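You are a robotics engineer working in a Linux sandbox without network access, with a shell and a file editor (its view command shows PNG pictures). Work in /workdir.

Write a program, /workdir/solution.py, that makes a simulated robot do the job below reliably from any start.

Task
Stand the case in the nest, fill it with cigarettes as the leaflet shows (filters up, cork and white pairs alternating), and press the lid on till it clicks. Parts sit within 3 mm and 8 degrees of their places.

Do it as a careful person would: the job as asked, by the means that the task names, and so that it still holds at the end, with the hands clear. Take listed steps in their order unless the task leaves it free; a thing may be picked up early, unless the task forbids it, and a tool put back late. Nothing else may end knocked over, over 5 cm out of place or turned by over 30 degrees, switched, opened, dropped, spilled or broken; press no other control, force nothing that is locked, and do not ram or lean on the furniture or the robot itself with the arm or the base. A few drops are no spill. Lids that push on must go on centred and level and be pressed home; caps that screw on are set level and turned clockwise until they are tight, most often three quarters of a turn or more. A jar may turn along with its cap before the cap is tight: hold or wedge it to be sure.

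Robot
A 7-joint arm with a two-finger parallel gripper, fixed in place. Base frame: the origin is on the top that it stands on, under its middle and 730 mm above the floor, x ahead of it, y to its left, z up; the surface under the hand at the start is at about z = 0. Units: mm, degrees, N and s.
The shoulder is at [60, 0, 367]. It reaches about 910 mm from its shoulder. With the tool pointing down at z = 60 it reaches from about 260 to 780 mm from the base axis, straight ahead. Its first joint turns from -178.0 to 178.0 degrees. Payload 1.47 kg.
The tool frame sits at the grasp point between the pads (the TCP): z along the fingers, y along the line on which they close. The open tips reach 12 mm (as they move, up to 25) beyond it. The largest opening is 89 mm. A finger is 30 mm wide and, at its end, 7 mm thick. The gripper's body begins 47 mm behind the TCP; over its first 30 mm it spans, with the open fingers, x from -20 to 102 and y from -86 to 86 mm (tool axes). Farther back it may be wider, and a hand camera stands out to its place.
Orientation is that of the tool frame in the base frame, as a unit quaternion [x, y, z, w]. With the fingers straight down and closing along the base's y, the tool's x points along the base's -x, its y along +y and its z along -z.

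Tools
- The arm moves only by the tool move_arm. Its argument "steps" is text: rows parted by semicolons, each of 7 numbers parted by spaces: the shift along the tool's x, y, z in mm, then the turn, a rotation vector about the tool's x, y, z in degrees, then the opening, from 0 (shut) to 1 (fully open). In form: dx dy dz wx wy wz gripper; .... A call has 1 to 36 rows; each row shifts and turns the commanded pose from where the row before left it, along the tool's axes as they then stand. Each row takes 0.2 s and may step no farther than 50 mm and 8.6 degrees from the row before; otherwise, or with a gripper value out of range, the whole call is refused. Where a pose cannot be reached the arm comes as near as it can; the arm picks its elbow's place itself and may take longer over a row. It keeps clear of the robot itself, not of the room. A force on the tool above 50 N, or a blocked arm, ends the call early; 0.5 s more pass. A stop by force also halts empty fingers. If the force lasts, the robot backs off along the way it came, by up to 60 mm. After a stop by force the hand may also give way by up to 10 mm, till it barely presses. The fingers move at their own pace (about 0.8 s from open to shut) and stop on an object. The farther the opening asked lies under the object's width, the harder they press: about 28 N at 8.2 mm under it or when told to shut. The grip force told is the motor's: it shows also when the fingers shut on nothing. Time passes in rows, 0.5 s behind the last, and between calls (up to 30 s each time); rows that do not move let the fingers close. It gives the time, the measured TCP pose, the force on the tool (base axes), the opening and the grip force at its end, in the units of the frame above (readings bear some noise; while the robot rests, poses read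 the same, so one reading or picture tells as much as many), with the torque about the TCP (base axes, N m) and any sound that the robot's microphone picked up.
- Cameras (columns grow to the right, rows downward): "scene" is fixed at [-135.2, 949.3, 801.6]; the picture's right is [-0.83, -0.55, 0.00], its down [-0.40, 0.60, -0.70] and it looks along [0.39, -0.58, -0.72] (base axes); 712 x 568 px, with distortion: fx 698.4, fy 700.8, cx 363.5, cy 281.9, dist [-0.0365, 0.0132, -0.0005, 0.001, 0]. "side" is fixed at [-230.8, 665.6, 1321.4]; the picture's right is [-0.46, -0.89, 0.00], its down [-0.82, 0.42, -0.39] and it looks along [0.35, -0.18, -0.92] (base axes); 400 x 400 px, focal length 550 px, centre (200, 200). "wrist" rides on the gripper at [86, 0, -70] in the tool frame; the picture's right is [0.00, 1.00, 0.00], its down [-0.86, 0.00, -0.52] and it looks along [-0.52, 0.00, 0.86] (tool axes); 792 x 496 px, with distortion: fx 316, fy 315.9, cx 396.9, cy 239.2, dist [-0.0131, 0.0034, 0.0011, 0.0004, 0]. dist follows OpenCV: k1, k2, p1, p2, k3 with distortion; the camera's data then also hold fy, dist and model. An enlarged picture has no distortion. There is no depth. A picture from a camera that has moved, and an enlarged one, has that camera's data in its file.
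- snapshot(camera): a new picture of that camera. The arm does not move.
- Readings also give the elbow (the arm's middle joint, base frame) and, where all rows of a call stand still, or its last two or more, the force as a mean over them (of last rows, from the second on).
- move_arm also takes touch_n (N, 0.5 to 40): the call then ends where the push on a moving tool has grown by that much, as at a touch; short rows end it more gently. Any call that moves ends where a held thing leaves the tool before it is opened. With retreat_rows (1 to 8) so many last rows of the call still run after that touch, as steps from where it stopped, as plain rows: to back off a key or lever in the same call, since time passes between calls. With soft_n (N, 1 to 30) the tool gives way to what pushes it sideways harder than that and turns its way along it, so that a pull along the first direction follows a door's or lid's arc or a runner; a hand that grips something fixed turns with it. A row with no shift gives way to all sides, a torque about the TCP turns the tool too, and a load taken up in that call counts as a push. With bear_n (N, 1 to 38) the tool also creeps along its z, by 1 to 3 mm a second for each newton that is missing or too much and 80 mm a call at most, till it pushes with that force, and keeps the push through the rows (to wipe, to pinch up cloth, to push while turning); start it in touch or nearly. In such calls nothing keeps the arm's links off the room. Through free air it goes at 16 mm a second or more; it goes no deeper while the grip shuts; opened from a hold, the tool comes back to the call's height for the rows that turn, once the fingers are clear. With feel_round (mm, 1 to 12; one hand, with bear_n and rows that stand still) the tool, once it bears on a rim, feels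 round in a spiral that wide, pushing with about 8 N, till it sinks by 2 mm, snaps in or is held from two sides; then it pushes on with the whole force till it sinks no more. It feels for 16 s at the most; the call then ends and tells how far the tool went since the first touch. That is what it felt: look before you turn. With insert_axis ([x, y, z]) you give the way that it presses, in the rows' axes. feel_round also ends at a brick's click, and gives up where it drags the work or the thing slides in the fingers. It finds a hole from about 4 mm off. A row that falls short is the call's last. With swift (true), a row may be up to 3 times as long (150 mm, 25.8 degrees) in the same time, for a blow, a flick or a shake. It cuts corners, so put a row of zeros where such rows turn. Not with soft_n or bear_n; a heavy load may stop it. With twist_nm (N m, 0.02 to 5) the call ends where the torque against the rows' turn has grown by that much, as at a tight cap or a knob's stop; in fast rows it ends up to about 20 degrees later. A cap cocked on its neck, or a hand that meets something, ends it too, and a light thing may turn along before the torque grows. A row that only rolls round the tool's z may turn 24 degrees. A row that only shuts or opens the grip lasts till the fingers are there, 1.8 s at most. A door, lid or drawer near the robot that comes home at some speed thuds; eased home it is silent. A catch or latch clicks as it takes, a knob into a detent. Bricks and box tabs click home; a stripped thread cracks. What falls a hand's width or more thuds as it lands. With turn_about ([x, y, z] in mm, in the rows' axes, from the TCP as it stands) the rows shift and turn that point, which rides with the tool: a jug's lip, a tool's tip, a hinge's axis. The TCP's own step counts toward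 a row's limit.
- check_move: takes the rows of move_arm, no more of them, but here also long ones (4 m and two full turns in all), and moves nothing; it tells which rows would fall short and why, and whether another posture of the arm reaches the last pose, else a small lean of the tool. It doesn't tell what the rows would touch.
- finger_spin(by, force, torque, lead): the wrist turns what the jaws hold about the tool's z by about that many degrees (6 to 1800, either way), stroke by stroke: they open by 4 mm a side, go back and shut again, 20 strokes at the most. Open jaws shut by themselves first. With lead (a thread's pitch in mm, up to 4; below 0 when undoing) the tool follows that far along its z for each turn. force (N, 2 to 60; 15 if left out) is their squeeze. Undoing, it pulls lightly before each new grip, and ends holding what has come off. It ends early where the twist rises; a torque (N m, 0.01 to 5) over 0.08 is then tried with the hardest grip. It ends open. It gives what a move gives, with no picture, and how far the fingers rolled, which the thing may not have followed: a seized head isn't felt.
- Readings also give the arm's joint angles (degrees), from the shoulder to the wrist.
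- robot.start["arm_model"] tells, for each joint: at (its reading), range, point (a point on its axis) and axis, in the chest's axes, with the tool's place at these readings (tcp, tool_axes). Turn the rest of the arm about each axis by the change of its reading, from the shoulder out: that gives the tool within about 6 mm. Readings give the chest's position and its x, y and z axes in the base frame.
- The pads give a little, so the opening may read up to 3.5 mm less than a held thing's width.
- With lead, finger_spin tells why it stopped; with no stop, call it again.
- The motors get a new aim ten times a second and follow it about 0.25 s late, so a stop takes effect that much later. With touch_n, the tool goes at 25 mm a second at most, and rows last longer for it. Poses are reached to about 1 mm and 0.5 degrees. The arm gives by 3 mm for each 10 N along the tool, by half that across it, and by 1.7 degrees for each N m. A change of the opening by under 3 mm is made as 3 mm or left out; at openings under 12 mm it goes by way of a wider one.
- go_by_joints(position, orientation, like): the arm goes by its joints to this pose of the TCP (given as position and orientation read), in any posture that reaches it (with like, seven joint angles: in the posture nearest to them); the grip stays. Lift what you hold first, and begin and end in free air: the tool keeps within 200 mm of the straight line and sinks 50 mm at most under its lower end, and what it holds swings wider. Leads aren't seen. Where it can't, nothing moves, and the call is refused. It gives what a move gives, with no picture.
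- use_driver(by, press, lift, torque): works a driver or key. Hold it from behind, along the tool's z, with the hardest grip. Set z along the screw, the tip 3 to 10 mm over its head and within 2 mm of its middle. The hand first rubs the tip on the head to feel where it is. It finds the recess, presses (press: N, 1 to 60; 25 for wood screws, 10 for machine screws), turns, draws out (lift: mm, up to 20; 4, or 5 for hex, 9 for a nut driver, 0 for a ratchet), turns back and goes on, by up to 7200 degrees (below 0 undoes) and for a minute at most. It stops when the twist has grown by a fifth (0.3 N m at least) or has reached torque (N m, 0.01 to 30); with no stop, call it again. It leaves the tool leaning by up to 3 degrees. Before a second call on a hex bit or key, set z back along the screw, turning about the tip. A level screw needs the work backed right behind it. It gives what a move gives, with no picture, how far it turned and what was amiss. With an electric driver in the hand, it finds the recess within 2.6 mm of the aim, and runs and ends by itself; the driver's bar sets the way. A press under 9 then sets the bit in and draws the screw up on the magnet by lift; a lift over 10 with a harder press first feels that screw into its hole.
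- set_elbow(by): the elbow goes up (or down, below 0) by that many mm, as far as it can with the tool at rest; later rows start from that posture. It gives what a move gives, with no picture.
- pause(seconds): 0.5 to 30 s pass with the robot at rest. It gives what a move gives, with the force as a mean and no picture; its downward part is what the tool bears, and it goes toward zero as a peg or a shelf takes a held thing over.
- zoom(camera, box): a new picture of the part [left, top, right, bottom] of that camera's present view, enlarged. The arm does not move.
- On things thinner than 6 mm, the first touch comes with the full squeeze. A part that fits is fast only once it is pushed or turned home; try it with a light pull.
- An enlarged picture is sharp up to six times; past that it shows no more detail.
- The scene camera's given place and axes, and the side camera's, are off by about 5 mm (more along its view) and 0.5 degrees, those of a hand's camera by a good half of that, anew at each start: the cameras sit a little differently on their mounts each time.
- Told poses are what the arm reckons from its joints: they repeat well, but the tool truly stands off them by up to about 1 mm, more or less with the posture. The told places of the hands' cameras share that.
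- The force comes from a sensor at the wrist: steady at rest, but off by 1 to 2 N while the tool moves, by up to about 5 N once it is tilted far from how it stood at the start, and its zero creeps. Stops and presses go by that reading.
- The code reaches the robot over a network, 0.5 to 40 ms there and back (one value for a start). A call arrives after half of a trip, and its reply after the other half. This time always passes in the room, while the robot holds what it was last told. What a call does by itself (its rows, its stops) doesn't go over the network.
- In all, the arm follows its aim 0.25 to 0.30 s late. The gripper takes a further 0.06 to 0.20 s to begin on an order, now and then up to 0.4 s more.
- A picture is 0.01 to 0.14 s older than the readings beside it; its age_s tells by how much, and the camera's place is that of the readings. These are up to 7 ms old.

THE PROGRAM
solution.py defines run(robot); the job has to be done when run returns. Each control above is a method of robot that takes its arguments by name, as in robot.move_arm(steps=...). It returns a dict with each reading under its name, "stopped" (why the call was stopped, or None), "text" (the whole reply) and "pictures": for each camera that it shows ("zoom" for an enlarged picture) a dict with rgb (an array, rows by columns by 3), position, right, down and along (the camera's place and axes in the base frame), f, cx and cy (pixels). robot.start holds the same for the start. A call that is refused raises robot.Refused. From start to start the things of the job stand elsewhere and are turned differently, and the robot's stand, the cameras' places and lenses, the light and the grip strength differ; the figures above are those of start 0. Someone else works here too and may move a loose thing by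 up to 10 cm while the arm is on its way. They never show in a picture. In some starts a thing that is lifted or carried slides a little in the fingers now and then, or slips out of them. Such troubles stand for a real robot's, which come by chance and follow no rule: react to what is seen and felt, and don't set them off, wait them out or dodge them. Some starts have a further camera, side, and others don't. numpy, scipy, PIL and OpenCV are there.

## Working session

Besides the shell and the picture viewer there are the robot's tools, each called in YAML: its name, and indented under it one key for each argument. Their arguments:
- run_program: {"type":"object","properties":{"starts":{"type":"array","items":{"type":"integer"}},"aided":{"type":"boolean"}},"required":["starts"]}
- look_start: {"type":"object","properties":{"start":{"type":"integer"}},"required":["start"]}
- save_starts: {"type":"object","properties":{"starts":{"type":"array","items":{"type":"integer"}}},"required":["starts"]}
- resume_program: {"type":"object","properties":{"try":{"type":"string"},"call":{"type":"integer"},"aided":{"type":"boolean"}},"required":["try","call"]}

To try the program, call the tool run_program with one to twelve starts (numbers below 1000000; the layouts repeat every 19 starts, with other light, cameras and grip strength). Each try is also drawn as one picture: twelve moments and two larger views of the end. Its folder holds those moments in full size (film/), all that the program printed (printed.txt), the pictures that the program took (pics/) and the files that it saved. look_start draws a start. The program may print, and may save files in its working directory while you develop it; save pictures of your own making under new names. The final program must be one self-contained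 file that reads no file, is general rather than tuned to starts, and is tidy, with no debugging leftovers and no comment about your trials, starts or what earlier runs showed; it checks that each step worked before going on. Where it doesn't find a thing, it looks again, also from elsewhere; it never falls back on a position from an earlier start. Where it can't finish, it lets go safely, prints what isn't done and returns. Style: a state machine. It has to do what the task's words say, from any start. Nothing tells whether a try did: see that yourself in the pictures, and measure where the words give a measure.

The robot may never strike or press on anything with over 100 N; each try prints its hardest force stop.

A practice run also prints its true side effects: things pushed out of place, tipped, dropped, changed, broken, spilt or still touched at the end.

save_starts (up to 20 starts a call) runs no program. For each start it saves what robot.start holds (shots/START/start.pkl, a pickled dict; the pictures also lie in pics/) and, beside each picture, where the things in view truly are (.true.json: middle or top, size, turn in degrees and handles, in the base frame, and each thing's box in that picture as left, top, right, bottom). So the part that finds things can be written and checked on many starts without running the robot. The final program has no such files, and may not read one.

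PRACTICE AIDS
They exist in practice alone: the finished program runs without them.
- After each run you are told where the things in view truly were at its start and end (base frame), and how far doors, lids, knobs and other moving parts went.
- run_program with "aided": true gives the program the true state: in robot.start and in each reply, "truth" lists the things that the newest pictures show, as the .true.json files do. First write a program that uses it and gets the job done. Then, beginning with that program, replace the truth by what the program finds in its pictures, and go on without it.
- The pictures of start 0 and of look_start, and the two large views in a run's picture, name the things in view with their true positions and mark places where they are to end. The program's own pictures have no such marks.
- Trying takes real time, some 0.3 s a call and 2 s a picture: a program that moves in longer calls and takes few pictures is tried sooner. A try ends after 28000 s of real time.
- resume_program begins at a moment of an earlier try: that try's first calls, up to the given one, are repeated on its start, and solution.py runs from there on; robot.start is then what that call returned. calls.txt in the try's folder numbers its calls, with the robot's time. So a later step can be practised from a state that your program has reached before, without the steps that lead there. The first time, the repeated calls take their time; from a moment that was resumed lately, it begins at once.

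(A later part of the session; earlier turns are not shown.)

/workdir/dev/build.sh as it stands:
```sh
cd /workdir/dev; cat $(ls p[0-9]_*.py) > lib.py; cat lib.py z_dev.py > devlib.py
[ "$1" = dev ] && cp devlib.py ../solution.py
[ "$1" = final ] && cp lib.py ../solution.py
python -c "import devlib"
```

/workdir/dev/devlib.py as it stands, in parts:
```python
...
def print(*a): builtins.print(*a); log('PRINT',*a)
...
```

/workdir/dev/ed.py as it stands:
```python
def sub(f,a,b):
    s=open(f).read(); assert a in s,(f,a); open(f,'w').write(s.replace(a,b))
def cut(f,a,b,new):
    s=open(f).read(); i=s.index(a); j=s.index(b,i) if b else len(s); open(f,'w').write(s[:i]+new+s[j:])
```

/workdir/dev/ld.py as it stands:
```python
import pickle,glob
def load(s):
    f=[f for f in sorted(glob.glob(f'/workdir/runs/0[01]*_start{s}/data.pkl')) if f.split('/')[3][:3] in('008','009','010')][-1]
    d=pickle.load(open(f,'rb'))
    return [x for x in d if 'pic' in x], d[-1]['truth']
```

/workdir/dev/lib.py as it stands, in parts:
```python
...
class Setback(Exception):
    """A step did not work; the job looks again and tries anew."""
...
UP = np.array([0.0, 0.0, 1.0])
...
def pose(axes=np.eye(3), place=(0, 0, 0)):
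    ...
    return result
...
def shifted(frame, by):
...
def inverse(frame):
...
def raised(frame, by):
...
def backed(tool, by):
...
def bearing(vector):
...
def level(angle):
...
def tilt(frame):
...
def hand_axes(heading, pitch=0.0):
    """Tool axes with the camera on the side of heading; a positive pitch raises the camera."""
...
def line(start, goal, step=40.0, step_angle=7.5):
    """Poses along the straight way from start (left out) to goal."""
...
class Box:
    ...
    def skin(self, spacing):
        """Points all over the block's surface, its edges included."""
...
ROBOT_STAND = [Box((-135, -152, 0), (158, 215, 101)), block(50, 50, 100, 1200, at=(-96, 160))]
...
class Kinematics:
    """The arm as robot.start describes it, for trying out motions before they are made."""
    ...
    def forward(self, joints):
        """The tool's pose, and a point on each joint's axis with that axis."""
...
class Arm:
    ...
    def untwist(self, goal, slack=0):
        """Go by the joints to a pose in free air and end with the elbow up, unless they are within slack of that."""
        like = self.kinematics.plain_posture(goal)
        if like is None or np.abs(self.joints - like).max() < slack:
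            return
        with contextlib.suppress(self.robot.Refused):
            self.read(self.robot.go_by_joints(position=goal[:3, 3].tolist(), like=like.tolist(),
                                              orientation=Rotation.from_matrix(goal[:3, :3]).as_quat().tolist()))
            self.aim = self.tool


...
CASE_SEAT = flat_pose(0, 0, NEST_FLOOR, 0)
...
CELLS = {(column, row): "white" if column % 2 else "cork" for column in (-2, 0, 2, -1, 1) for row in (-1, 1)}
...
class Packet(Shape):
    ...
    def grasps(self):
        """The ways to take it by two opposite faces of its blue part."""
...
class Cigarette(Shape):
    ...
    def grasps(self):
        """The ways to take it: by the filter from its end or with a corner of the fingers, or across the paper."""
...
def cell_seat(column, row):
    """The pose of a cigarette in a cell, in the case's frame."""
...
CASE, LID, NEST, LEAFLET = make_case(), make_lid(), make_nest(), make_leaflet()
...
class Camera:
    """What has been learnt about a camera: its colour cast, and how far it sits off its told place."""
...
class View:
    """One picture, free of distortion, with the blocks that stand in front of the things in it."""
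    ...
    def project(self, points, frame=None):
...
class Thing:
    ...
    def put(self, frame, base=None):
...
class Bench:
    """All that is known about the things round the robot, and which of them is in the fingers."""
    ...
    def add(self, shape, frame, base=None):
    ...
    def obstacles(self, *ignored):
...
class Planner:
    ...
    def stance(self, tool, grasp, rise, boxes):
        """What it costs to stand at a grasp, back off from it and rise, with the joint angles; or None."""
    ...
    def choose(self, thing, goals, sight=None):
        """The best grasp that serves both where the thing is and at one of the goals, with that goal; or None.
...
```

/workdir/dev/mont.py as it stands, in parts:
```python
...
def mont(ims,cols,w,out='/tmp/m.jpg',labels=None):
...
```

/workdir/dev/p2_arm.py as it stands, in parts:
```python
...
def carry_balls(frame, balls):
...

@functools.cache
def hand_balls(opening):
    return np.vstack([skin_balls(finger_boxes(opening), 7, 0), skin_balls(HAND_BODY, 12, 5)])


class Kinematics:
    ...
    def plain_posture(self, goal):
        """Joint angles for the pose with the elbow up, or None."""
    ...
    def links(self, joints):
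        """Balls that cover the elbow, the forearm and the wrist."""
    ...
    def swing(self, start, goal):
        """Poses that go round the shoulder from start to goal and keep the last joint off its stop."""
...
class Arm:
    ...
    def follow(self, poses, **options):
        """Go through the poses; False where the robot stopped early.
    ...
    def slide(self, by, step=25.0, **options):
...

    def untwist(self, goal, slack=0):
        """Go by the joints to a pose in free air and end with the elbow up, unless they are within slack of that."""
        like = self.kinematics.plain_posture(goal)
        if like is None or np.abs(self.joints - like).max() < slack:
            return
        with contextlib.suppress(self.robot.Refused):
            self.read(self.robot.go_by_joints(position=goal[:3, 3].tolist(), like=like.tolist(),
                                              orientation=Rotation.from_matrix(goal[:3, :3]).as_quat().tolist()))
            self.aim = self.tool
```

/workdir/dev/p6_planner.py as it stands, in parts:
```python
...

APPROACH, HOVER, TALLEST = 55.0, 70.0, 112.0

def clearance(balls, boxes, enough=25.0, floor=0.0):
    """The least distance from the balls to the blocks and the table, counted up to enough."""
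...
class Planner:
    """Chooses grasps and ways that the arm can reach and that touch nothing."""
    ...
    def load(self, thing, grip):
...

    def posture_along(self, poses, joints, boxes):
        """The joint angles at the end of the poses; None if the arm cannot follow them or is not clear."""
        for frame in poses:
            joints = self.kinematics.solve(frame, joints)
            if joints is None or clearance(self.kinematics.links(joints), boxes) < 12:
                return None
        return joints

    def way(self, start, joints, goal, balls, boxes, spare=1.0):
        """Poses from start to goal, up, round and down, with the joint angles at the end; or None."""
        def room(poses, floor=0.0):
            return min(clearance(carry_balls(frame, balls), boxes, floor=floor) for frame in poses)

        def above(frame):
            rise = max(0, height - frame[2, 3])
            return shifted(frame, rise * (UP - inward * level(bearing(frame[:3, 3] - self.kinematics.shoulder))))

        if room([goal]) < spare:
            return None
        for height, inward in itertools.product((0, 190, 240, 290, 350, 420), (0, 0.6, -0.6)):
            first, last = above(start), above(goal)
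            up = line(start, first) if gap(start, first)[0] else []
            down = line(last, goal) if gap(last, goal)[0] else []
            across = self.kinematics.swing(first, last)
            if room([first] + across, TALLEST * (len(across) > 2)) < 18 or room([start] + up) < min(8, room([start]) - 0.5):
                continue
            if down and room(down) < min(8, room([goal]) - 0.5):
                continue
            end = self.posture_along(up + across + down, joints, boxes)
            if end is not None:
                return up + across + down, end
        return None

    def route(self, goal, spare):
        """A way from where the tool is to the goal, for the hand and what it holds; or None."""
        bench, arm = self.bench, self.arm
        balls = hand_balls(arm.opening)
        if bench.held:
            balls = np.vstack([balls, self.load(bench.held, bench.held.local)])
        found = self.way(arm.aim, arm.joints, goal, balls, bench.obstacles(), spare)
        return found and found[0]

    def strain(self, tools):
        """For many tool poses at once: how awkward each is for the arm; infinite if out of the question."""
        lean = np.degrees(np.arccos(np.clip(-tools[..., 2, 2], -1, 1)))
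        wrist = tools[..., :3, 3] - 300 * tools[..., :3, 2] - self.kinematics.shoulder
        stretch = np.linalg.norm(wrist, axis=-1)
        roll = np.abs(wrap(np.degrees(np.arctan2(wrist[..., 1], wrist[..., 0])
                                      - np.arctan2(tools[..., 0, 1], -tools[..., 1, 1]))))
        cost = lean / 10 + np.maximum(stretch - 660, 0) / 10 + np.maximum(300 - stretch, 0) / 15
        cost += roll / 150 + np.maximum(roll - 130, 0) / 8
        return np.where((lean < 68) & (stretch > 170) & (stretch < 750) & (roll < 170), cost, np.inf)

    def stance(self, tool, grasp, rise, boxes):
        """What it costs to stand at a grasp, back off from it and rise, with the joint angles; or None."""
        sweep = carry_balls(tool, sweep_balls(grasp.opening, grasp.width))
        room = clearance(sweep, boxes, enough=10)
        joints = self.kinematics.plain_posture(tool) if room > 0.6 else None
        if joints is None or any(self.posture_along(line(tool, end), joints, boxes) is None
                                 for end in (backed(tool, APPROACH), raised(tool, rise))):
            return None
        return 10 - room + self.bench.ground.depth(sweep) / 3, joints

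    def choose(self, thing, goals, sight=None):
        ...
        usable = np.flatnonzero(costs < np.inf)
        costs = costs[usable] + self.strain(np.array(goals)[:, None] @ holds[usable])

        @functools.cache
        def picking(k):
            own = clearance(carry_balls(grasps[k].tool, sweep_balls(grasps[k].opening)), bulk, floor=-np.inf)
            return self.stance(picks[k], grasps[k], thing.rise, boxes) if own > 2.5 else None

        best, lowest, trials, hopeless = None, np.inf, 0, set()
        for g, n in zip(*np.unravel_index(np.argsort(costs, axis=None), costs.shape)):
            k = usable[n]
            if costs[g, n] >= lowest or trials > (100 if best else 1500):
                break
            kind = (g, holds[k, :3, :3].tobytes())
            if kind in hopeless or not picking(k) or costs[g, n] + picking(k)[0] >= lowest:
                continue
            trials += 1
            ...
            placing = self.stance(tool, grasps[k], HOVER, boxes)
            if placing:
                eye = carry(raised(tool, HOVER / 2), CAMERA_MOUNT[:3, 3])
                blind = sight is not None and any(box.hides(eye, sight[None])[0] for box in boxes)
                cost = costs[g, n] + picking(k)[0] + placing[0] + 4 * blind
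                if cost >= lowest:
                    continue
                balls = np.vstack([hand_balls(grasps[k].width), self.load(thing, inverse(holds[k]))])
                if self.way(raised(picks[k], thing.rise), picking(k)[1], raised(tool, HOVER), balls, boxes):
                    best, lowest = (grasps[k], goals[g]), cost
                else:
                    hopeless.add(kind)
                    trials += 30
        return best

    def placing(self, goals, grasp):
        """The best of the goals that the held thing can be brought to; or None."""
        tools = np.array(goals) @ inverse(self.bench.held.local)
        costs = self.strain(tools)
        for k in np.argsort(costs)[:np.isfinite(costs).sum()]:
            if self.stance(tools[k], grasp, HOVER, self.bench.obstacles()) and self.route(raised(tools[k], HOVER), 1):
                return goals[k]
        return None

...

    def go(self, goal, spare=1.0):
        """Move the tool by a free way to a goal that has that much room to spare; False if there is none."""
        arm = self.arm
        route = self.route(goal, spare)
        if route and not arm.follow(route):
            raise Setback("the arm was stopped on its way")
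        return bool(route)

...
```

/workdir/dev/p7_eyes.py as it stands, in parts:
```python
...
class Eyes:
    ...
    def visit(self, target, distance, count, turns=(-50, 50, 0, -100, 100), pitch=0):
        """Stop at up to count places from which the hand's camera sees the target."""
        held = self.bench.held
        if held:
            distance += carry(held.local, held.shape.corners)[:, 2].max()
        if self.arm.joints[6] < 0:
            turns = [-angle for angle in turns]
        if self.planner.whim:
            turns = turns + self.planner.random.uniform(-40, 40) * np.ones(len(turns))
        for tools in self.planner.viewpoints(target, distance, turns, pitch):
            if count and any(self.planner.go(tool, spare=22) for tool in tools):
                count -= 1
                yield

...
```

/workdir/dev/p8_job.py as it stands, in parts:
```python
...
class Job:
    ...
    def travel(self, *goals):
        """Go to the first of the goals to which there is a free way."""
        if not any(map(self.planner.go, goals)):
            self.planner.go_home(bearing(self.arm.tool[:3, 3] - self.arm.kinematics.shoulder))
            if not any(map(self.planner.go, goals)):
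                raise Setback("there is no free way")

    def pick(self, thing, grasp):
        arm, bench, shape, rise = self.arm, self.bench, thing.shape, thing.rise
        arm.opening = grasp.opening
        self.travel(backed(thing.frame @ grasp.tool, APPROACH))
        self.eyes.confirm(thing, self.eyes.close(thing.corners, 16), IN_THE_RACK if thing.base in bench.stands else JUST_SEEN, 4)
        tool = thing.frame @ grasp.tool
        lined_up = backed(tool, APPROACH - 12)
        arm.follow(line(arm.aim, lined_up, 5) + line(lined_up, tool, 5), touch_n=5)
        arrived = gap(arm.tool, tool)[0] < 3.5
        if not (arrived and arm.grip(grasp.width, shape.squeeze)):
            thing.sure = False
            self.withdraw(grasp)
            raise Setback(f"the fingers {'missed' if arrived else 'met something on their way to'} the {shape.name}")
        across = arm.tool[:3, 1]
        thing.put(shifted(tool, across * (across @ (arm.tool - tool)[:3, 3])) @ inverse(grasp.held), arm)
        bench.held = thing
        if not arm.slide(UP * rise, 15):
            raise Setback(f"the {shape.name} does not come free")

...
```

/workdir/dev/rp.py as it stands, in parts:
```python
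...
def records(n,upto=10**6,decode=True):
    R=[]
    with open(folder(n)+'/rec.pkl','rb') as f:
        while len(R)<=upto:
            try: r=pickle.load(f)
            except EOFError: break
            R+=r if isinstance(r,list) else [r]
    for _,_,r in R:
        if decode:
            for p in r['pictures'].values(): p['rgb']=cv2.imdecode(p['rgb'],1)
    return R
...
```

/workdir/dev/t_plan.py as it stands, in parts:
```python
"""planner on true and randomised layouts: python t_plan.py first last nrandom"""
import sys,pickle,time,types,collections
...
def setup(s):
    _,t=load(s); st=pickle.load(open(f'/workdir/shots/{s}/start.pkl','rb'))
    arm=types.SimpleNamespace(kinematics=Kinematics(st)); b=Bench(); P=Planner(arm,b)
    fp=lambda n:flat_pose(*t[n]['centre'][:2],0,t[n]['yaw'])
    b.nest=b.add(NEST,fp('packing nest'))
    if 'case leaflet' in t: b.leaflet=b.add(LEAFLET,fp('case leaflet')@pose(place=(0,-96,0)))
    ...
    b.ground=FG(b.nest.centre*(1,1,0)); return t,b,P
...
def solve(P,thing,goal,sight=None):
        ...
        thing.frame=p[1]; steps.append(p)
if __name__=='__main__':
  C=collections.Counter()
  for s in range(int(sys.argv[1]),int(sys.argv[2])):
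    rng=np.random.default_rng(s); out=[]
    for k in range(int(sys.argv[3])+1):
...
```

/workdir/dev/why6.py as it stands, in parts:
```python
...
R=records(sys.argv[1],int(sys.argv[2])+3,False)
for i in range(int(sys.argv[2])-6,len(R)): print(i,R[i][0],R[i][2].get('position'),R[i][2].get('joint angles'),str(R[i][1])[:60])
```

```bash
cd /workdir/dev; cat > /tmp/j.py <<'E'
import sys; sys.path.insert(0,'/workdir/dev')
from rp import *
np.set_printoptions(precision=0,suppress=True,linewidth=200)
import glob,os
for f in sorted(glob.glob('/workdir/runs/01[3-6]*')):
    if not os.path.exists(f+'/rec.pkl'): continue
    try: R=records(os.path.basename(f),decode=False)
    except Exception as e: continue
    last=None
    for i,(n,k,r) in enumerate(R):
        if n=='go_by_joints':
            if 'refused' in r: print(f[-11:],i,'REF',r['refused'][:100]); continue
            print(f[-11:],i,np.array(last['joint angles']),'like',np.array(k['like']),'d',np.subtract(r['joint angles'],k['like']),round(r['clock']-last['clock'],1),np.subtract(r['position'],k['position']),r['stopped'])
        if r.get('joint angles'): last=r
E
python /tmp/j.py
```

```text
/015_start3 7 REF it found no way there; nothing moved
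/015_start3 147 [ -4. -32.  35. 128.  18.  79. -21.] like [ 41. -36.   0. 147.   0.  41.   0.] d [-1.  0.  1. -0.  0.  0. -0.] 1.6 [ 0. -1. -0.] None
/015_start4 33 [  24.  -53.   17.  144.   14.   88. -121.] like [ 52. -36.  -0. 147.  -0.  41.   0.] d [-1.  0.  1. -0.  1.  0. -0.] 3.1 [-0.  0. -0.] None
/015_start5 3 [ -84.   30.  105.  108.  -30.   82. -152.] like [-37. -36.  -0. 147.  -0.  41.  -0.] d [ 0.  0. -0. -0. -0. -0.  0.] 4.0 [ 0. -0. -0.] None
/015_start5 6 [-37. -36.  -0. 147.  -0.  41.   0.] like [ -2. -36.  -0. 147.  -0.  41.  -0.] d [ 0. -0.  0.  0. -0. -0.  0.] 1.6 [-0.  1. -0.] None
/015_start6 3 [ 106.   43. -148.  146.   34.   48.  -26.] like [-36. -36.   0. 147.   0.  41.   0.] d [ 0.  0. -0.  0. -1.  0.  1.] 4.2 [-0.  0. -0.] None
/015_start6 6 [-36. -36.  -0. 147.  -1.  41.   1.] like [ -1. -36.   0. 147.   0.  41.   0.] d [-0.  0.  0.  0. -0. -0. -0.] 1.4 [ 0.  1. -0.] None
016_start22 16 [ 72. -36.   2. 147.   2.  41.  -2.] like [109. -36.  -0. 147.  -0.  41.   0.] d [-2. -0.  2. -0.  2.  0. -1.] 1.5 [-0.  0.  0.] None
016_start22 44 [ 84. -36.  -7. 147.  -7.  41.   5.] like [111. -36.  -0. 147.  -0.  41.   0.] d [-2. -0.  2.  0.  2. -0. -1.] 1.4 [-0. -0. -0.] None
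016_start22 72 [ 85. -36.  -8. 147.  -8.  41.   6.] like [111. -36.  -0. 147.  -0.  41.   0.] d [-2. -0.  2.  0.  2. -0. -2.] 1.3 [-0. -1. -0.] None
016_start22 100 [ 84. -36.  -8. 147.  -8.  41.   6.] like [109. -36.  -0. 147.  -0.  41.   0.] d [-2. -0.  2.  0.  2. -0. -2.] 1.3 [-0. -0.  0.] None
016_start24 5 [-54. -17.  65. 122.  26.  39. -19.] like [ 16.  -7.   0. 123.   0.  36.   0.] d [ 0. -0. -0.  0. -0. -0.  0.] 2.0 [-0. -1. -0.] None
016_start26 48 REF it found no way there; nothing moved
016_start27 67 [  4. -30.  43. 135.  33.  42. -24.] like [ 52. -21.  -0. 136.   0.  37.  -0.] d [-1. -0.  1.  0.  1. -0. -1.] 1.7 [-0. -0. -0.] None
016_start29 41 [ 143.   47. -146.  136.   24.   86.  -66.] like [-26. -36.   0. 147.  -0.  41.   0.] d [ 0. -0. -1. -0.  0.  0. -0.] 4.5 [-0.  0.  0.] None
016_start33 67 [124. -62. -48. 142. -60.  69.  44.] like [ 56. -36.  -0. 147.   0.  41.   0.] d [-1.  0.  1. -0.  1.  0. -1.] 2.2 [-0.  0. -0.] None
016_start37 7 REF it found no way there; nothing moved
016_start37 146 [-16. -42.  36. 133.  24.  84. -21.] like [ 33. -36.   0. 147.  -0.  41.   0.] d [-1.  0.  1. -0.  1.  0. -1.] 1.7 [ 0. -0.  0.] None
```

```bash
cd /workdir/dev; cat > /tmp/j.py <<'E'
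import sys; sys.path.insert(0,'/workdir/dev')
from rp import *
from lib import *
np.set_printoptions(precision=0,suppress=True,linewidth=200)
import glob,os
for f in sorted(glob.glob('/workdir/runs/01[3-6]*')):
    if not os.path.exists(f+'/rec.pkl'): continue
    try: R=records(os.path.basename(f),decode=False)
    except Exception as e: continue
    if 'arm_model' not in R[0][2]: continue
    last=None; K=Kinematics(R[0][2])
    for i,(n,k,r) in enumerate(R):
        if n=='go_by_joints':
            a,b=np.array(last['joint angles']),np.array(k['like'])
            P=np.array([K.forward(a+(b-a)*s)[0][:3,3] for s in np.linspace(0,1,21)])
            L=P[0]+np.linspace(0,1,101)[:,None]*(P[-1]-P[0])
            dev=np.linalg.norm(P[:,None]-L,axis=-1).min(1).max(); sink=min(P[0,2],P[-1,2])-P[:,2].min()
            print(f[-11:],i,'REF' if 'refused' in r else round(r['clock']-last['clock'],1),'maxd',abs(b-a).max().round(),'dev',dev.round(),'sink',sink.round(),a,b)
        if r.get('joint angles'): last=r
E
python /tmp/j.py
```

```text
/015_start3 7 REF maxd 56.0 dev 17.0 sink 0.0 [ 60. -38.  18. 147.  19.  43. -14.] [116. -36.   0. 147.   0.  41.   0.]
/015_start3 147 1.6 maxd 45.0 dev 17.0 sink 0.0 [ -4. -32.  35. 128.  18.  79. -21.] [ 41. -36.   0. 147.   0.  41.   0.]
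/015_start4 33 3.1 maxd 121.0 dev 16.0 sink 0.0 [  24.  -53.   17.  144.   14.   88. -121.] [ 52. -36.  -0. 147.  -0.  41.   0.]
/015_start5 3 4.0 maxd 152.0 dev 130.0 sink 129.0 [ -84.   30.  105.  108.  -30.   82. -152.] [-37. -36.  -0. 147.  -0.  41.  -0.]
/015_start5 6 1.6 maxd 35.0 dev 18.0 sink 0.0 [-37. -36.  -0. 147.  -0.  41.   0.] [ -2. -36.  -0. 147.  -0.  41.  -0.]
/015_start6 3 4.2 maxd 148.0 dev 253.0 sink 245.0 [ 106.   43. -148.  146.   34.   48.  -26.] [-36. -36.   0. 147.   0.  41.   0.]
/015_start6 6 1.4 maxd 35.0 dev 19.0 sink 0.0 [-36. -36.  -0. 147.  -1.  41.   1.] [ -1. -36.   0. 147.   0.  41.   0.]
016_start22 16 1.5 maxd 37.0 dev 18.0 sink 0.0 [ 72. -36.   2. 147.   2.  41.  -2.] [109. -36.  -0. 147.  -0.  41.   0.]
016_start22 44 1.4 maxd 27.0 dev 18.0 sink 0.0 [ 84. -36.  -7. 147.  -7.  41.   5.] [111. -36.  -0. 147.  -0.  41.   0.]
016_start22 72 1.3 maxd 26.0 dev 18.0 sink 0.0 [ 85. -36.  -8. 147.  -8.  41.   6.] [111. -36.  -0. 147.  -0.  41.   0.]
016_start22 100 1.3 maxd 26.0 dev 18.0 sink 0.0 [ 84. -36.  -8. 147.  -8.  41.   6.] [109. -36.  -0. 147.  -0.  41.   0.]
016_start24 5 2.0 maxd 69.0 dev 30.0 sink 0.0 [-54. -17.  65. 122.  26.  39. -19.] [ 16.  -7.   0. 123.   0.  36.   0.]
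016_start26 48 REF maxd 110.0 dev 120.0 sink 119.0 [ 126.   26. -110.  121.   39.   44.  -27.] [ 24.  -7.  -0. 123.  -0.  36.   0.]
016_start27 67 1.7 maxd 48.0 dev 18.0 sink 0.0 [  4. -30.  43. 135.  33.  42. -24.] [ 52. -21.  -0. 136.   0.  37.  -0.]
016_start29 41 4.5 maxd 169.0 dev 228.0 sink 225.0 [ 143.   47. -146.  136.   24.   86.  -66.] [-26. -36.   0. 147.  -0.  41.   0.]
016_start33 67 2.2 maxd 68.0 dev 50.0 sink 0.0 [124. -62. -48. 142. -60.  69.  44.] [ 56. -36.  -0. 147.   0.  41.   0.]
016_start37 7 REF maxd 65.0 dev 17.0 sink 0.0 [ 52. -40.  26. 146.  27.  45. -20.] [116. -36.   0. 147.  -0.  41.   0.]
016_start37 146 1.7 maxd 50.0 dev 23.0 sink 0.0 [-16. -42.  36. 133.  24.  84. -21.] [ 33. -36.   0. 147.  -0.  41.   0.]
```

```bash
cd /workdir/dev; python - <<'E'
import cv2,glob,numpy as np
fs=['/workdir/start0/pics/000_side.png']+sorted(glob.glob('/workdir/runs/016_start29/film/*'))[:1]+sorted(glob.glob('/workdir/runs/016_start29/film/*'))[2:3]+sorted(glob.glob('/workdir/runs/016_start26/film/*'))[-1:]
ims=[cv2.imread(f) for f in fs]; ims=[cv2.resize(i,(int(i.shape[1]*450/i.shape[0]),450)) for i in ims]
print([i.shape for i in ims]); W=max(ims[0].shape[1]+ims[1].shape[1],ims[2].shape[1]+ims[3].shape[1])
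rows=[np.hstack(ims[:2]),np.hstack(ims[2:])]; rows=[np.pad(r,((0,0),(0,W-r.shape[1]),(0,0))) for r in rows]
cv2.imwrite('/tmp/m.jpg',np.vstack(rows))
E
```

```text
[(450, 450, 3), (450, 720, 3), (450, 720, 3), (450, 720, 3)]
```

View /tmp/m.jpg

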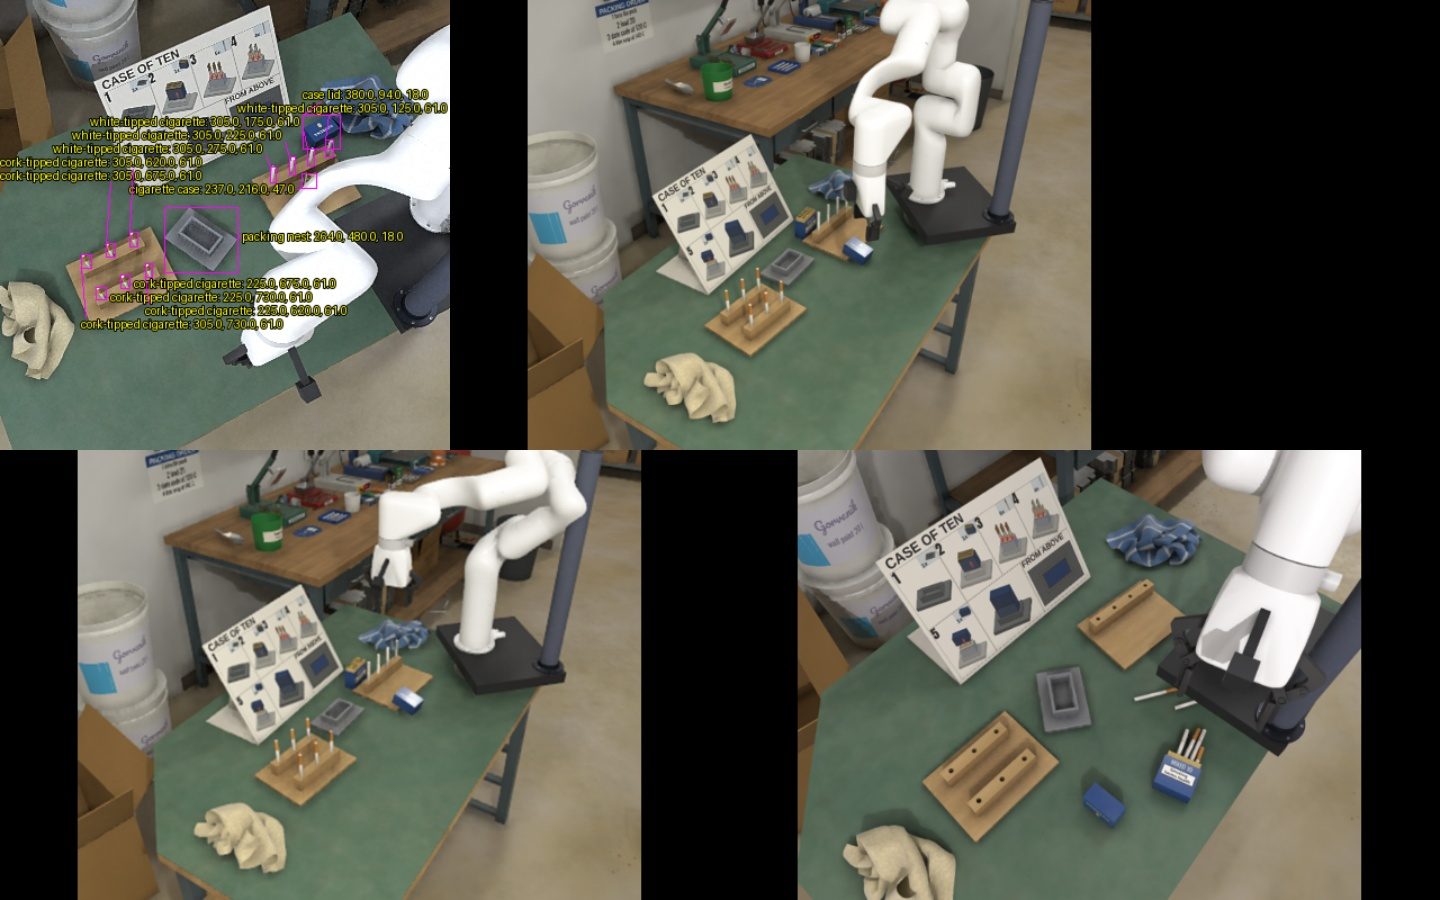

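```bash
cd /workdir/dev; python - <<'E'
from ed import *
f='p6_planner.py'
cut(f,'    def posture_along(','    def strain(','''    def posture_along(self, poses, joints, boxes):
        """The joint angles at the end of the poses; None if the arm cannot follow them or is not clear."""
        least = min(12, clearance(self.kinematics.links(joints), boxes) - 3)
        for frame in poses:
            joints = self.kinematics.solve(frame, joints)
            if joints is None or clearance(self.kinematics.links(joints), boxes) < least:
                return None
        return joints

    def way(self, start, joints, goal, balls, boxes, spare=1.0):
        """Poses from start to goal, up, round and down; or None."""
        def room(poses, floor=0.0):
            return min(clearance(carry_balls(frame, balls), boxes, floor=floor) for frame in poses)

        def climbs(frame, height):
            """Up to two free ways up from the pose: plumb, slanting inwards or outwards, or back along the fingers."""
            if height <= frame[2, 3]:
                return [[frame]]
            out, least = level(bearing(frame[:3, 3] - self.kinematics.shoulder)), min(8, room([frame]) - 0.5)
            slants = (UP, UP - 0.6 * out, UP + 0.6 * out, frame[:3, 2] / min(frame[2, 2], -0.6))
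            lines = ([frame] + line(frame, shifted(frame, (height - frame[2, 3]) * slant)) for slant in slants)
            free = (poses for poses in lines if room(poses[-1:], TALLEST) >= 18 and room(poses) >= least
                    and self.kinematics.plain_posture(poses[-1]) is not None)
            return list(itertools.islice(free, 2))

        if room([goal]) < spare:
            return None
        for height in (0, 190, 240, 290, 350, 420):
            ups = climbs(start, height)
            for up, down in itertools.product(ups, climbs(goal, height) if ups else ()):
                across = self.kinematics.swing(up[-1], down[-1])
                poses = up[1:] + across + down[-2::-1]
                if room(up[-1:] + across, TALLEST * (len(across) > 2)) >= 18 and self.posture_along(poses, joints, boxes) is not None:
                    return poses
        return None

    def route(self, goal, spare=1.0, opening=None):
        """A way from where the tool is to the goal, for the hand and what it holds; or None."""
        bench, arm = self.bench, self.arm
        balls = hand_balls(opening or arm.opening)
        if bench.held:
            balls = np.vstack([balls, self.load(bench.held, bench.held.local)])
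        return self.way(arm.aim, arm.joints, goal, balls, bench.obstacles(), spare)

''')
sub(f,'''                if self.way(raised(picks[k], thing.rise), picking(k)[1], raised(tool, HOVER), balls, boxes):
''','''                if reachable(k) and self.way(raised(picks[k], thing.rise), picking(k)[1], raised(tool, HOVER), balls, boxes):
''')
sub(f,'''        best, lowest, trials, hopeless =''','''        @functools.cache
        def reachable(k):
            return bool(self.route(backed(picks[k], APPROACH), opening=grasps[k].opening))

        best, lowest, trials, hopeless =''')
sub(f,"self.route(raised(tools[k], HOVER), 1)","self.route(raised(tools[k], HOVER))")
cut(f,'    def go(self',None,'''    def straighten(self):
        """The elbow drifts aside as the tool moves. Set it right by the joints, if the hand is empty and has the room."""
        arm, kinematics, boxes = self.arm, self.kinematics, self.bench.obstacles()
        if self.bench.held:
            return
        balls = hand_balls(arm.opening)
        least = min(20, clearance(carry_balls(arm.aim, balls), boxes) - 1)
        for goal in (raised(arm.aim, rise) for rise in (0, 70, 150)):
            like = kinematics.plain_posture(goal)
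            if like is None:
                continue
            if abs(like[2] - arm.joints[2]) < 35:
                return
            tools = [kinematics.forward(joints)[0] for joints in np.linspace(arm.joints, like, 10)[1:]]
            if all(tool[2, 3] > arm.aim[2, 3] - 25 and clearance(carry_balls(tool, balls), boxes) > least for tool in tools):
                arm.untwist(goal, like)
                return

    def go(self, goals, spare=1.0):
        """Move the tool by a free way to the first goal that has one, and that much room to spare; False if none has."""
        self.straighten()
        route = next(filter(None, (self.route(goal, spare) for goal in goals)), None)
        if route and not self.arm.follow(route):
            raise Setback("the arm was stopped on its way")
        return bool(route)

    def go_home(self, azimuth=None):
        """Rise above everything and take up the plain posture."""
        arm, shoulder = self.arm, self.kinematics.shoulder
        out = arm.tool[:3, 3] - shoulder
        azimuth = np.clip(bearing(out) if azimuth is None else azimuth, *FREE_AZIMUTHS)
        homes = [pose(hand_axes(azimuth, 28), np.r_[shoulder[:2], HIGH] + level(azimuth) * radius) for radius in (400, 470, 540)]
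        if not self.go(homes):
            arm.slide(UP * max(0, HIGH - arm.tool[2, 3]) - level(bearing(out)) * max(0, np.hypot(*out[:2]) - 600), 40)
            arm.untwist(homes[0], self.kinematics.plain_posture(homes[0]))
''')
sub(f,"APPROACH, HOVER, TALLEST = 55.0, 70.0, 112.0","APPROACH, HOVER, TALLEST, HIGH = 55.0, 70.0, 112.0, 400.0\nFREE_AZIMUTHS = (-120, 100)")
f='p2_arm.py'
cut(f,'    def untwist(','        with contextlib','''    def untwist(self, goal, like):
        """Go by the joints to a pose in free air, and end in the posture like."""
''')
f='p7_eyes.py'
sub(f,"if count and any(self.planner.go(tool, spare=22) for tool in tools):","if count and self.planner.go(tools, spare=22):")
f='p8_job.py'
cut(f,'        if not any(map(self.planner.go, goals)):','    def pick(','''        if not self.planner.go(goals):
            self.planner.go_home()
            if not self.planner.go(goals):
                raise Setback("there is no free way")

''')
f='t_plan.py'
sub(f,"arm=types.SimpleNamespace(kinematics=Kinematics(st)); b=Bench(); P=Planner(arm,b)","arm=types.SimpleNamespace(kinematics=Kinematics(st)); b=Bench(); P=Planner(arm,b)\n    az=bearing(t['packing nest']['centre']); arm.aim=pose(hand_axes(az),level(az)*480+UP*250); arm.joints=arm.kinematics.plain_posture(arm.aim)")
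sub(f,"if __name__=='__main__':\n","if __name__=='__main__':\n  if len(sys.argv)>4:\n    for sh in (CASE,LID): sh.grasps=[g for g in sh.grasps if g.tool is g.held]\n")
E
sh build.sh; (timeout 570 python t_plan.py 0 10 3 noskew > /tmp/a.txt 2>&1 &  timeout 570 python t_plan.py 10 19 3 noskew > /tmp/b.txt 2>&1; wait); cat /tmp/a.txt /tmp/b.txt
```

```text
0 11 11 11 21
1 11 12(1/13s) 11 11
2 11! 12 12 11
  case 3 [299. 721.  47.] 0 58
3 12 X2 11 21
4 11 11 21 12
5 21 11 12 21
6 11! 11 21 21
  case 7 [218.  79.  29.] 90 -2
7 11 X3 11 11
8 22! 22 12 11
9 11 11 21 12
[(('c', 0), 2), (('c', 1), 28), (('c', 2), 10), (('l', 1), 28), (('l', 2), 11), (('l', 3), 1)]
10 12 12 21 11
11 11 11 12 11
12 21! 11 21 13
13 11 12 11 21
14 12 11 11 21
15 12 22 12 11
16 11! 11 11 11
17 12 11 22 12
  case 18 [172. 765.  17.] 90 -75
18 13 23 X1 11
[(('c', 0), 1), (('c', 1), 27), (('c', 2), 8), (('l', 1), 22), (('l', 2), 11), (('l', 3), 3)]
```

```bash
cd /workdir/dev; cat > why7.py <<'E'
from t_plan import *
for s in map(int,sys.argv[1:]):
    t,b,P=setup(s); b.case=b.add(CASE,b.nest.frame@CASE_SEAT)
    for (col,row),kind in CELLS.items():
        c=next(x for x in b.cigarettes if x.shape.kind==kind and x.frame[2,3]<12); seat=b.case.frame@cell_seat(col,row)
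        t0=time.time(); p=P.choose(c,[raised(seat,41)@tw for tw in c.shape.twins])
        if not p or time.time()-t0>3: print(s,col,row,c.frame[:3,3],bool(p),round(time.time()-t0,1),'start',P.arm.aim[:3,3],P.arm.joints,clearance(carry_balls(P.arm.aim,hand_balls(24)),b.obstacles()))
        c.put(seat,b.case)
E
python why7.py 2 6 8 12 16
```

```text
2 1 1 [ 304. -127.   11.] False 6.9 start [464. 123. 250.] [ 17.  -3.  -0. 134.   0.  49.   2.] 25.0
6 1 1 [ 300. -133.   11.] False 7.2 start [473.  83. 250.] [ 11.  -3.   0. 134.   0.  49.   1.] 25.0
8 1 1 [ 306. -149.   11.] False 6.7 start [461. 133. 250.] [ 18.  -3.   0. 134.   0.  49.   2.] 25.0
12 1 1 [ 170. -249.   11.] False 4.8 start [ 418. -235.  250.] [-33.  -2.   0. 133.   0.  49.  -4.] 25.0
16 1 1 [ 304. -127.   11.] False 5.2 start [460. 136. 250.] [ 19.  -3.   0. 134.   0.  49.   2.] 25.0
```

```bash
cd /workdir/dev; cat > why7.py <<'E'
from t_plan import *
s=2
t,b,P=setup(s); b.case=b.add(CASE,b.nest.frame@CASE_SEAT)
for (col,row),kind in CELLS.items():
    c=next(x for x in b.cigarettes if x.shape.kind==kind and x.frame[2,3]<12); seat=b.case.frame@cell_seat(col,row)
    if (col,row)==(1,1): break
    c.put(seat,b.case)
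boxes=b.obstacles(c); K=P.kinematics
for k,g in enumerate(c.shape.grasps):
    if g.worth<0 or k%5: continue
    tool=c.frame@g.tool
    if P.strain(tool)==np.inf: continue
    st=P.stance(tool,g,c.rise,boxes)
    print(k,round(180-tilt(tool)),round(bearing(tool[:3,0])),P.strain(tool).round(1),st and (round(st[0],1),st[1]),st and bool(P.route(backed(tool,APPROACH),opening=24)), st and bool(P.way(raised(tool,c.rise),st[1],raised(seat@g.held,111),hand_balls(8),boxes)))
E
python why7.py | head -50
```

```text
0 0 -135 2.0 (0.0, array([-28.,  -7.,  -0., 168.,   0.,  19., 107.])) True True
5 15 -135 4.4 (0.0, array([-28.,  -7.,  -4., 168.,  44.,  21.,  62.])) True True
45 20 -120 2.8 (0.0, array([-19.,  -3.,   2., 162., -40.,  31., 139.])) True True
90 45 -105 5.3 (0.0, array([ -3.,   9.,   6., 156., -60.,  52., 163.])) True True
130 10 -90 4.3 (0.0, array([-31.,  -8.,   4., 170., -33.,  15.,  95.])) True True
135 30 -90 3.3 (0.0, array([-43.,   8.,  -0., 149.,  29.,  48.,  22.])) True True
175 30 -75 9.9 None None None
215 0 -60 1.5 (0.0, array([-28.,  -7.,  -0., 168.,   0.,  19.,  32.])) True True
220 15 -60 1.7 (0.0, array([-32.,   1.,   0., 156.,  12.,  37.,  18.])) True True
260 20 -45 10.5 None None None
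345 10 -15 6.1 (0.0, array([-19., -10.,  -7., 177.,  13.,   3., -24.])) True True
350 30 -15 3.1 (0.0, array([-24.,  14.,  -0., 140.,  -5.,  56.,  -5.])) True True
430 0 15 1.6 (0.0, array([-28.,  -7.,  -0., 168.,   0.,  19., -43.])) True True
435 15 15 1.7 (0.0, array([-22.,   0.,  -0., 157., -16.,  36., -23.])) True True
475 20 30 6.7 (0.0, array([ -22.,   -8.,   -9.,  170.,   65.,   18., -123.])) True True
520 45 45 5.3 (0.0, array([ -51.,    8.,   -8.,  159.,   65.,   51., -163.])) True True
560 10 60 2.8 (0.0, array([ -29.,   -6.,   -2.,  167.,   28.,   22., -116.])) True True
565 30 60 3.4 (0.0, array([-12.,   3.,   2., 158., -46.,  41., -29.])) True True
605 30 75 3.9 (0.0, array([ -44.,    5.,   -1.,  154.,   39.,   44., -154.])) True True
645 0 90 2.1 (0.0, array([ -28.,   -7.,   -0.,  168.,    0.,   19., -118.])) True True
650 15 90 5.4 (0.0, array([-32.,  -8.,   6., 170., -49.,  17., -69.])) True True
690 20 105 4.9 (0.0, array([ -36.,    3.,    0.,  154.,   19.,   41., -158.])) True True
735 45 120 9.6 None None None
775 10 135 6.5 None None None
860 0 165 7.1 (0.0, array([-28.,  -7.,  -0., 168.,   0.,  19., 167.])) True True
865 15 165 13.4 None None None
905 20 180 6.9 (0.0, array([-22.,   5.,  -0., 151., -11.,  43., 167.])) True True
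950 45 -165 8.9 None None None
990 10 -150 2.0 (0.0, array([-24.,  -3.,   0., 162., -17.,  28., 142.])) True True
995 30 -150 8.1 (0.0, array([-31.,  -6., -10., 168.,  77.,  28.,  36.])) True True
```

```bash
cd /workdir/dev; cat >> why7.py <<'E'
print('----')
g=c.shape.grasps[215]; tool=c.frame@g.tool; st=P.stance(tool,g,c.rise,boxes)
balls=np.vstack([hand_balls(8),P.load(c,inverse(g.held))])
for tw in c.shape.twins[::4]:
    gt=raised(seat@tw@g.held,41); s2=P.stance(gt,g,70,boxes)
    print(bearing(gt[:3,0]).round(),P.strain(gt).round(1),s2 and s2[0],bool(P.way(raised(tool,c.rise),st[1],raised(gt,70),balls,boxes)))
print(c.rise,[ (h,sl,K.plain_posture(shifted(tool,UP*(h-tool[2,3])+level(-28)*sl*(h-168)))) for h in (240,290,350) for sl in (0,.6)])
E
python why7.py | sed -n '/----/,$p'
```

```text
----
-4.0 0.1 0.0 False
56.0 0.3 0.0 False
116.0 0.7 0.0 False
176.0 4.9 0.0 False
-124.0 2.1 0.0 False
-64.0 0.5 0.0 False
50 [(240, 0, array([-28., -33.,  -0., 162.,   0.,  51.,  32.])), (240, 0.6, array([-28., -23.,  -0., 155.,   0.,  48.,  32.])), (290, 0, array([-28., -38.,  -0., 156.,   0.,  62.,  32.])), (290, 0.6, array([-28., -21.,  -0., 144.,   0.,  57.,  32.])), (350, 0, array([-28., -41.,  -0., 148.,   0.,  73.,  32.])), (350, 0.6, array([-28., -17.,  -0., 131.,   0.,  66.,  32.]))]
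```

```bash
cd /workdir/dev; python - <<'E'
from rp import *
from lib import *
ims=[]
for run,idx in (('016_start29',0),('016_start29',36),('016_start26',0),('016_start27',0)):
    R=records(run,idx); r=R[idx][2]
    for n in ('scene','side'):
        if n not in r['pictures']: continue
        v=View(r['pictures'][n],Camera()); im=v.rgb.copy()
        for b in ROBOT_STAND:
            for p in v.project(b.skin(25)):
                if abs(p).max()<3000: cv2.circle(im,tuple(int(c) for c in p),1,(255,0,0),-1)
        if idx:
            p=v.project(np.array([[-72,136,597.]]))[0]; cv2.circle(im,tuple(int(c) for c in p),6,(255,255,0),-1)
        ims.append(im)
from mont import mont
mont(ims[:6],3,520)
E
cat mont.py
```

```text
import sys,pickle,cv2,numpy as np
def mont(ims,cols,w,out='/tmp/m.jpg',labels=None):
    h=int(w*max(i.shape[0]/i.shape[1] for i in ims)); h=min(h,int(w*0.8)); o=[]
    for k,i in enumerate(ims):
        s=min(w/i.shape[1],h/i.shape[0]); r=cv2.resize(i,None,fx=s,fy=s,interpolation=cv2.INTER_AREA if s<1 else cv2.INTER_CUBIC)
        c=np.zeros((h,w,3),np.uint8); c[:r.shape[0],:r.shape[1]]=r[:h,:w]
        if labels: cv2.putText(c,str(labels[k]),(3,16),0,.55,(255,255,0),2)
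        o.append(c)
    while len(o)%cols: o.append(o[0]*0)
    cv2.imwrite(out,np.vstack([np.hstack(o[i:i+cols]) for i in range(0,len(o),cols)])[:,:,::-1],[1,90])
if __name__=='__main__':
    d=pickle.load(open(sys.argv[1],'rb')); idx=eval(sys.argv[2]) if sys.argv[2]!='all' else range(len(d))
    mont([d[i]['pic']['rgb'] for i in idx],int(sys.argv[3]),int(sys.argv[4]),labels=[f"{i} {d[i]['tag']}" for i in idx])
```

View /tmp/m.jpg

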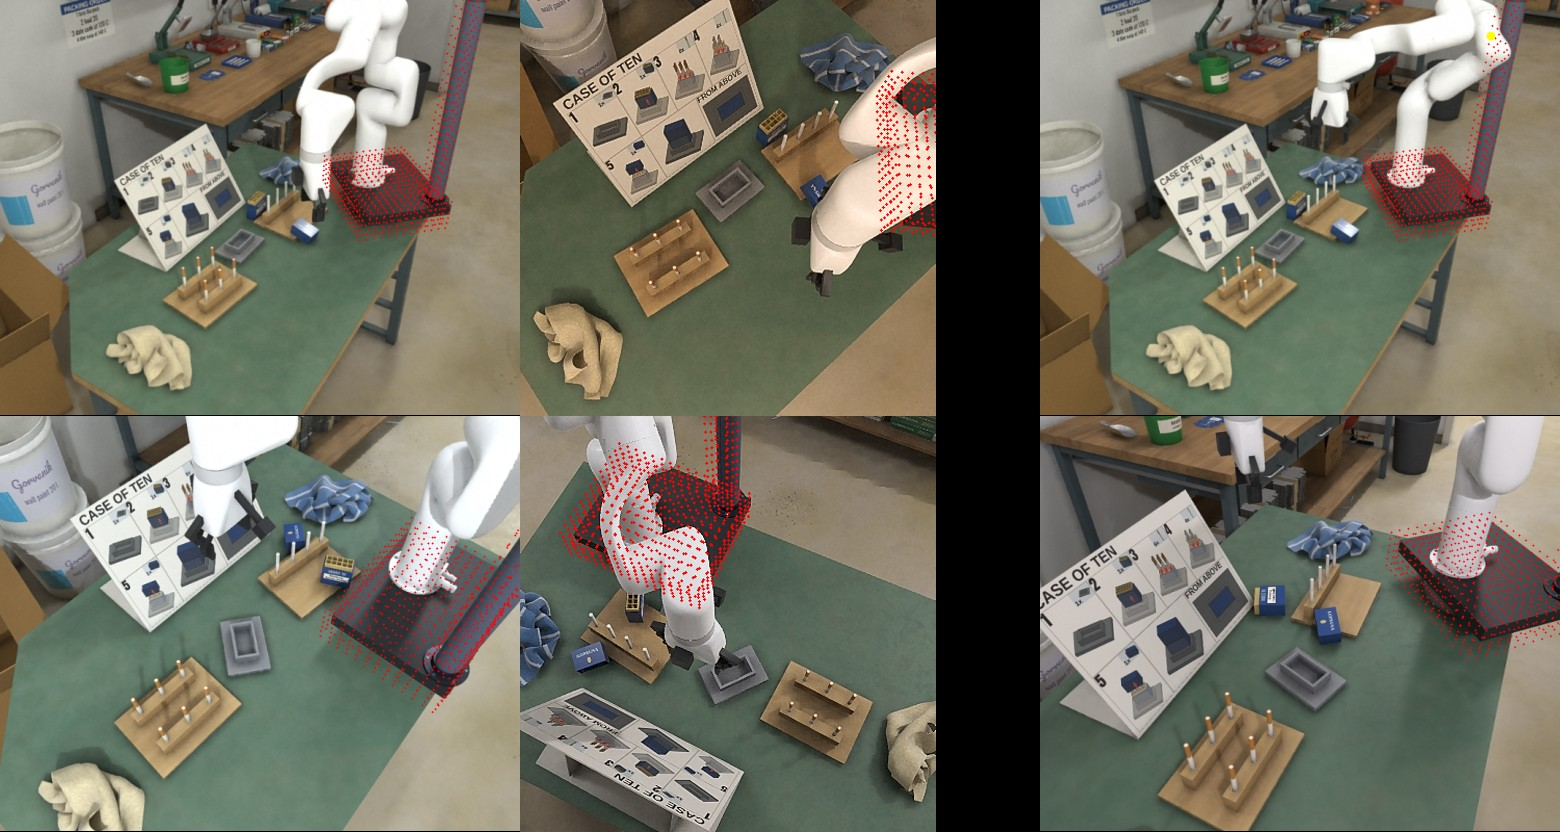

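```bash
cd /workdir/dev; python - <<'E'
from ed import *
f='p6_planner.py'
sub(f,'''            free = (poses for poses in lines if room(poses[-1:], TALLEST) >= 18 and room(poses) >= least
                    and self.kinematics.plain_posture(poses[-1]) is not None)
''','''            free = (poses for poses in lines
                    if room(poses[-1:], TALLEST) >= 18 and room(poses) >= least and self.posture_at(poses[-1], boxes) is not None)
''')
sub(f,'''    def posture_along(self''','''    def posture_at(self, tool, boxes):
        """The plain posture for a pose; None if there is none, or if the arm is not clear in it."""
        joints = self.kinematics.plain_posture(tool)
        return None if joints is None or clearance(self.kinematics.links(joints), boxes) < 12 else joints

    def posture_along(self''')
sub(f,"joints = self.kinematics.plain_posture(tool) if room > 0.6 else None","joints = self.posture_at(tool, boxes) if room > 0.6 else None")
sub(f,'''            like = kinematics.plain_posture(goal)
            if like is None:''','''            like = self.posture_at(goal, boxes)
            if like is None:''')
E
sh build.sh; (timeout 570 python t_plan.py 0 10 3 noskew > /tmp/a.txt 2>&1 &  timeout 570 python t_plan.py 10 19 3 noskew > /tmp/b.txt 2>&1; wait); cat /tmp/a.txt /tmp/b.txt;  for s in 3 7 18; do python t_plan.py $s $((s+1)) 3; done
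```

```text
0 11 11 11 21
1 11 12(1/13s) 11 11
2 11 12 12 11
  case 3 [299. 721.  47.] 0 58
3 12 X2 11 21
4 11 11 21 12
5 21 11 12 21
6 11 11 21 21
  case 7 [218.  79.  29.] 90 -2
7 11 X3 11 11
8 22 22 12 11
9 11 11 21 12
[(('c', 0), 2), (('c', 1), 28), (('c', 2), 10), (('l', 1), 28), (('l', 2), 11), (('l', 3), 1)]
10 12 12 21 11
11 11 11 12 11
12 21 11 11 13
13 11 12 11 21
14 12 11 11 21
15 12 22 12 11
16 11 11 11 11
17 12 11 22 12
  case 18 [172. 765.  17.] 90 -75
18 13 23 X1 11
[(('c', 0), 1), (('c', 1), 28), (('c', 2), 7), (('l', 1), 22), (('l', 2), 11), (('l', 3), 3)]
3 11 12 11 21
[(('c', 1), 3), (('c', 2), 1), (('l', 1), 3), (('l', 2), 1)]
7 11 32 11 11
[(('c', 1), 3), (('c', 3), 1), (('l', 1), 3), (('l', 2), 1)]
18 13 33 31(8/1s) 11
[(('c', 1), 2), (('c', 3), 2), (('l', 1), 2), (('l', 3), 2)]
```

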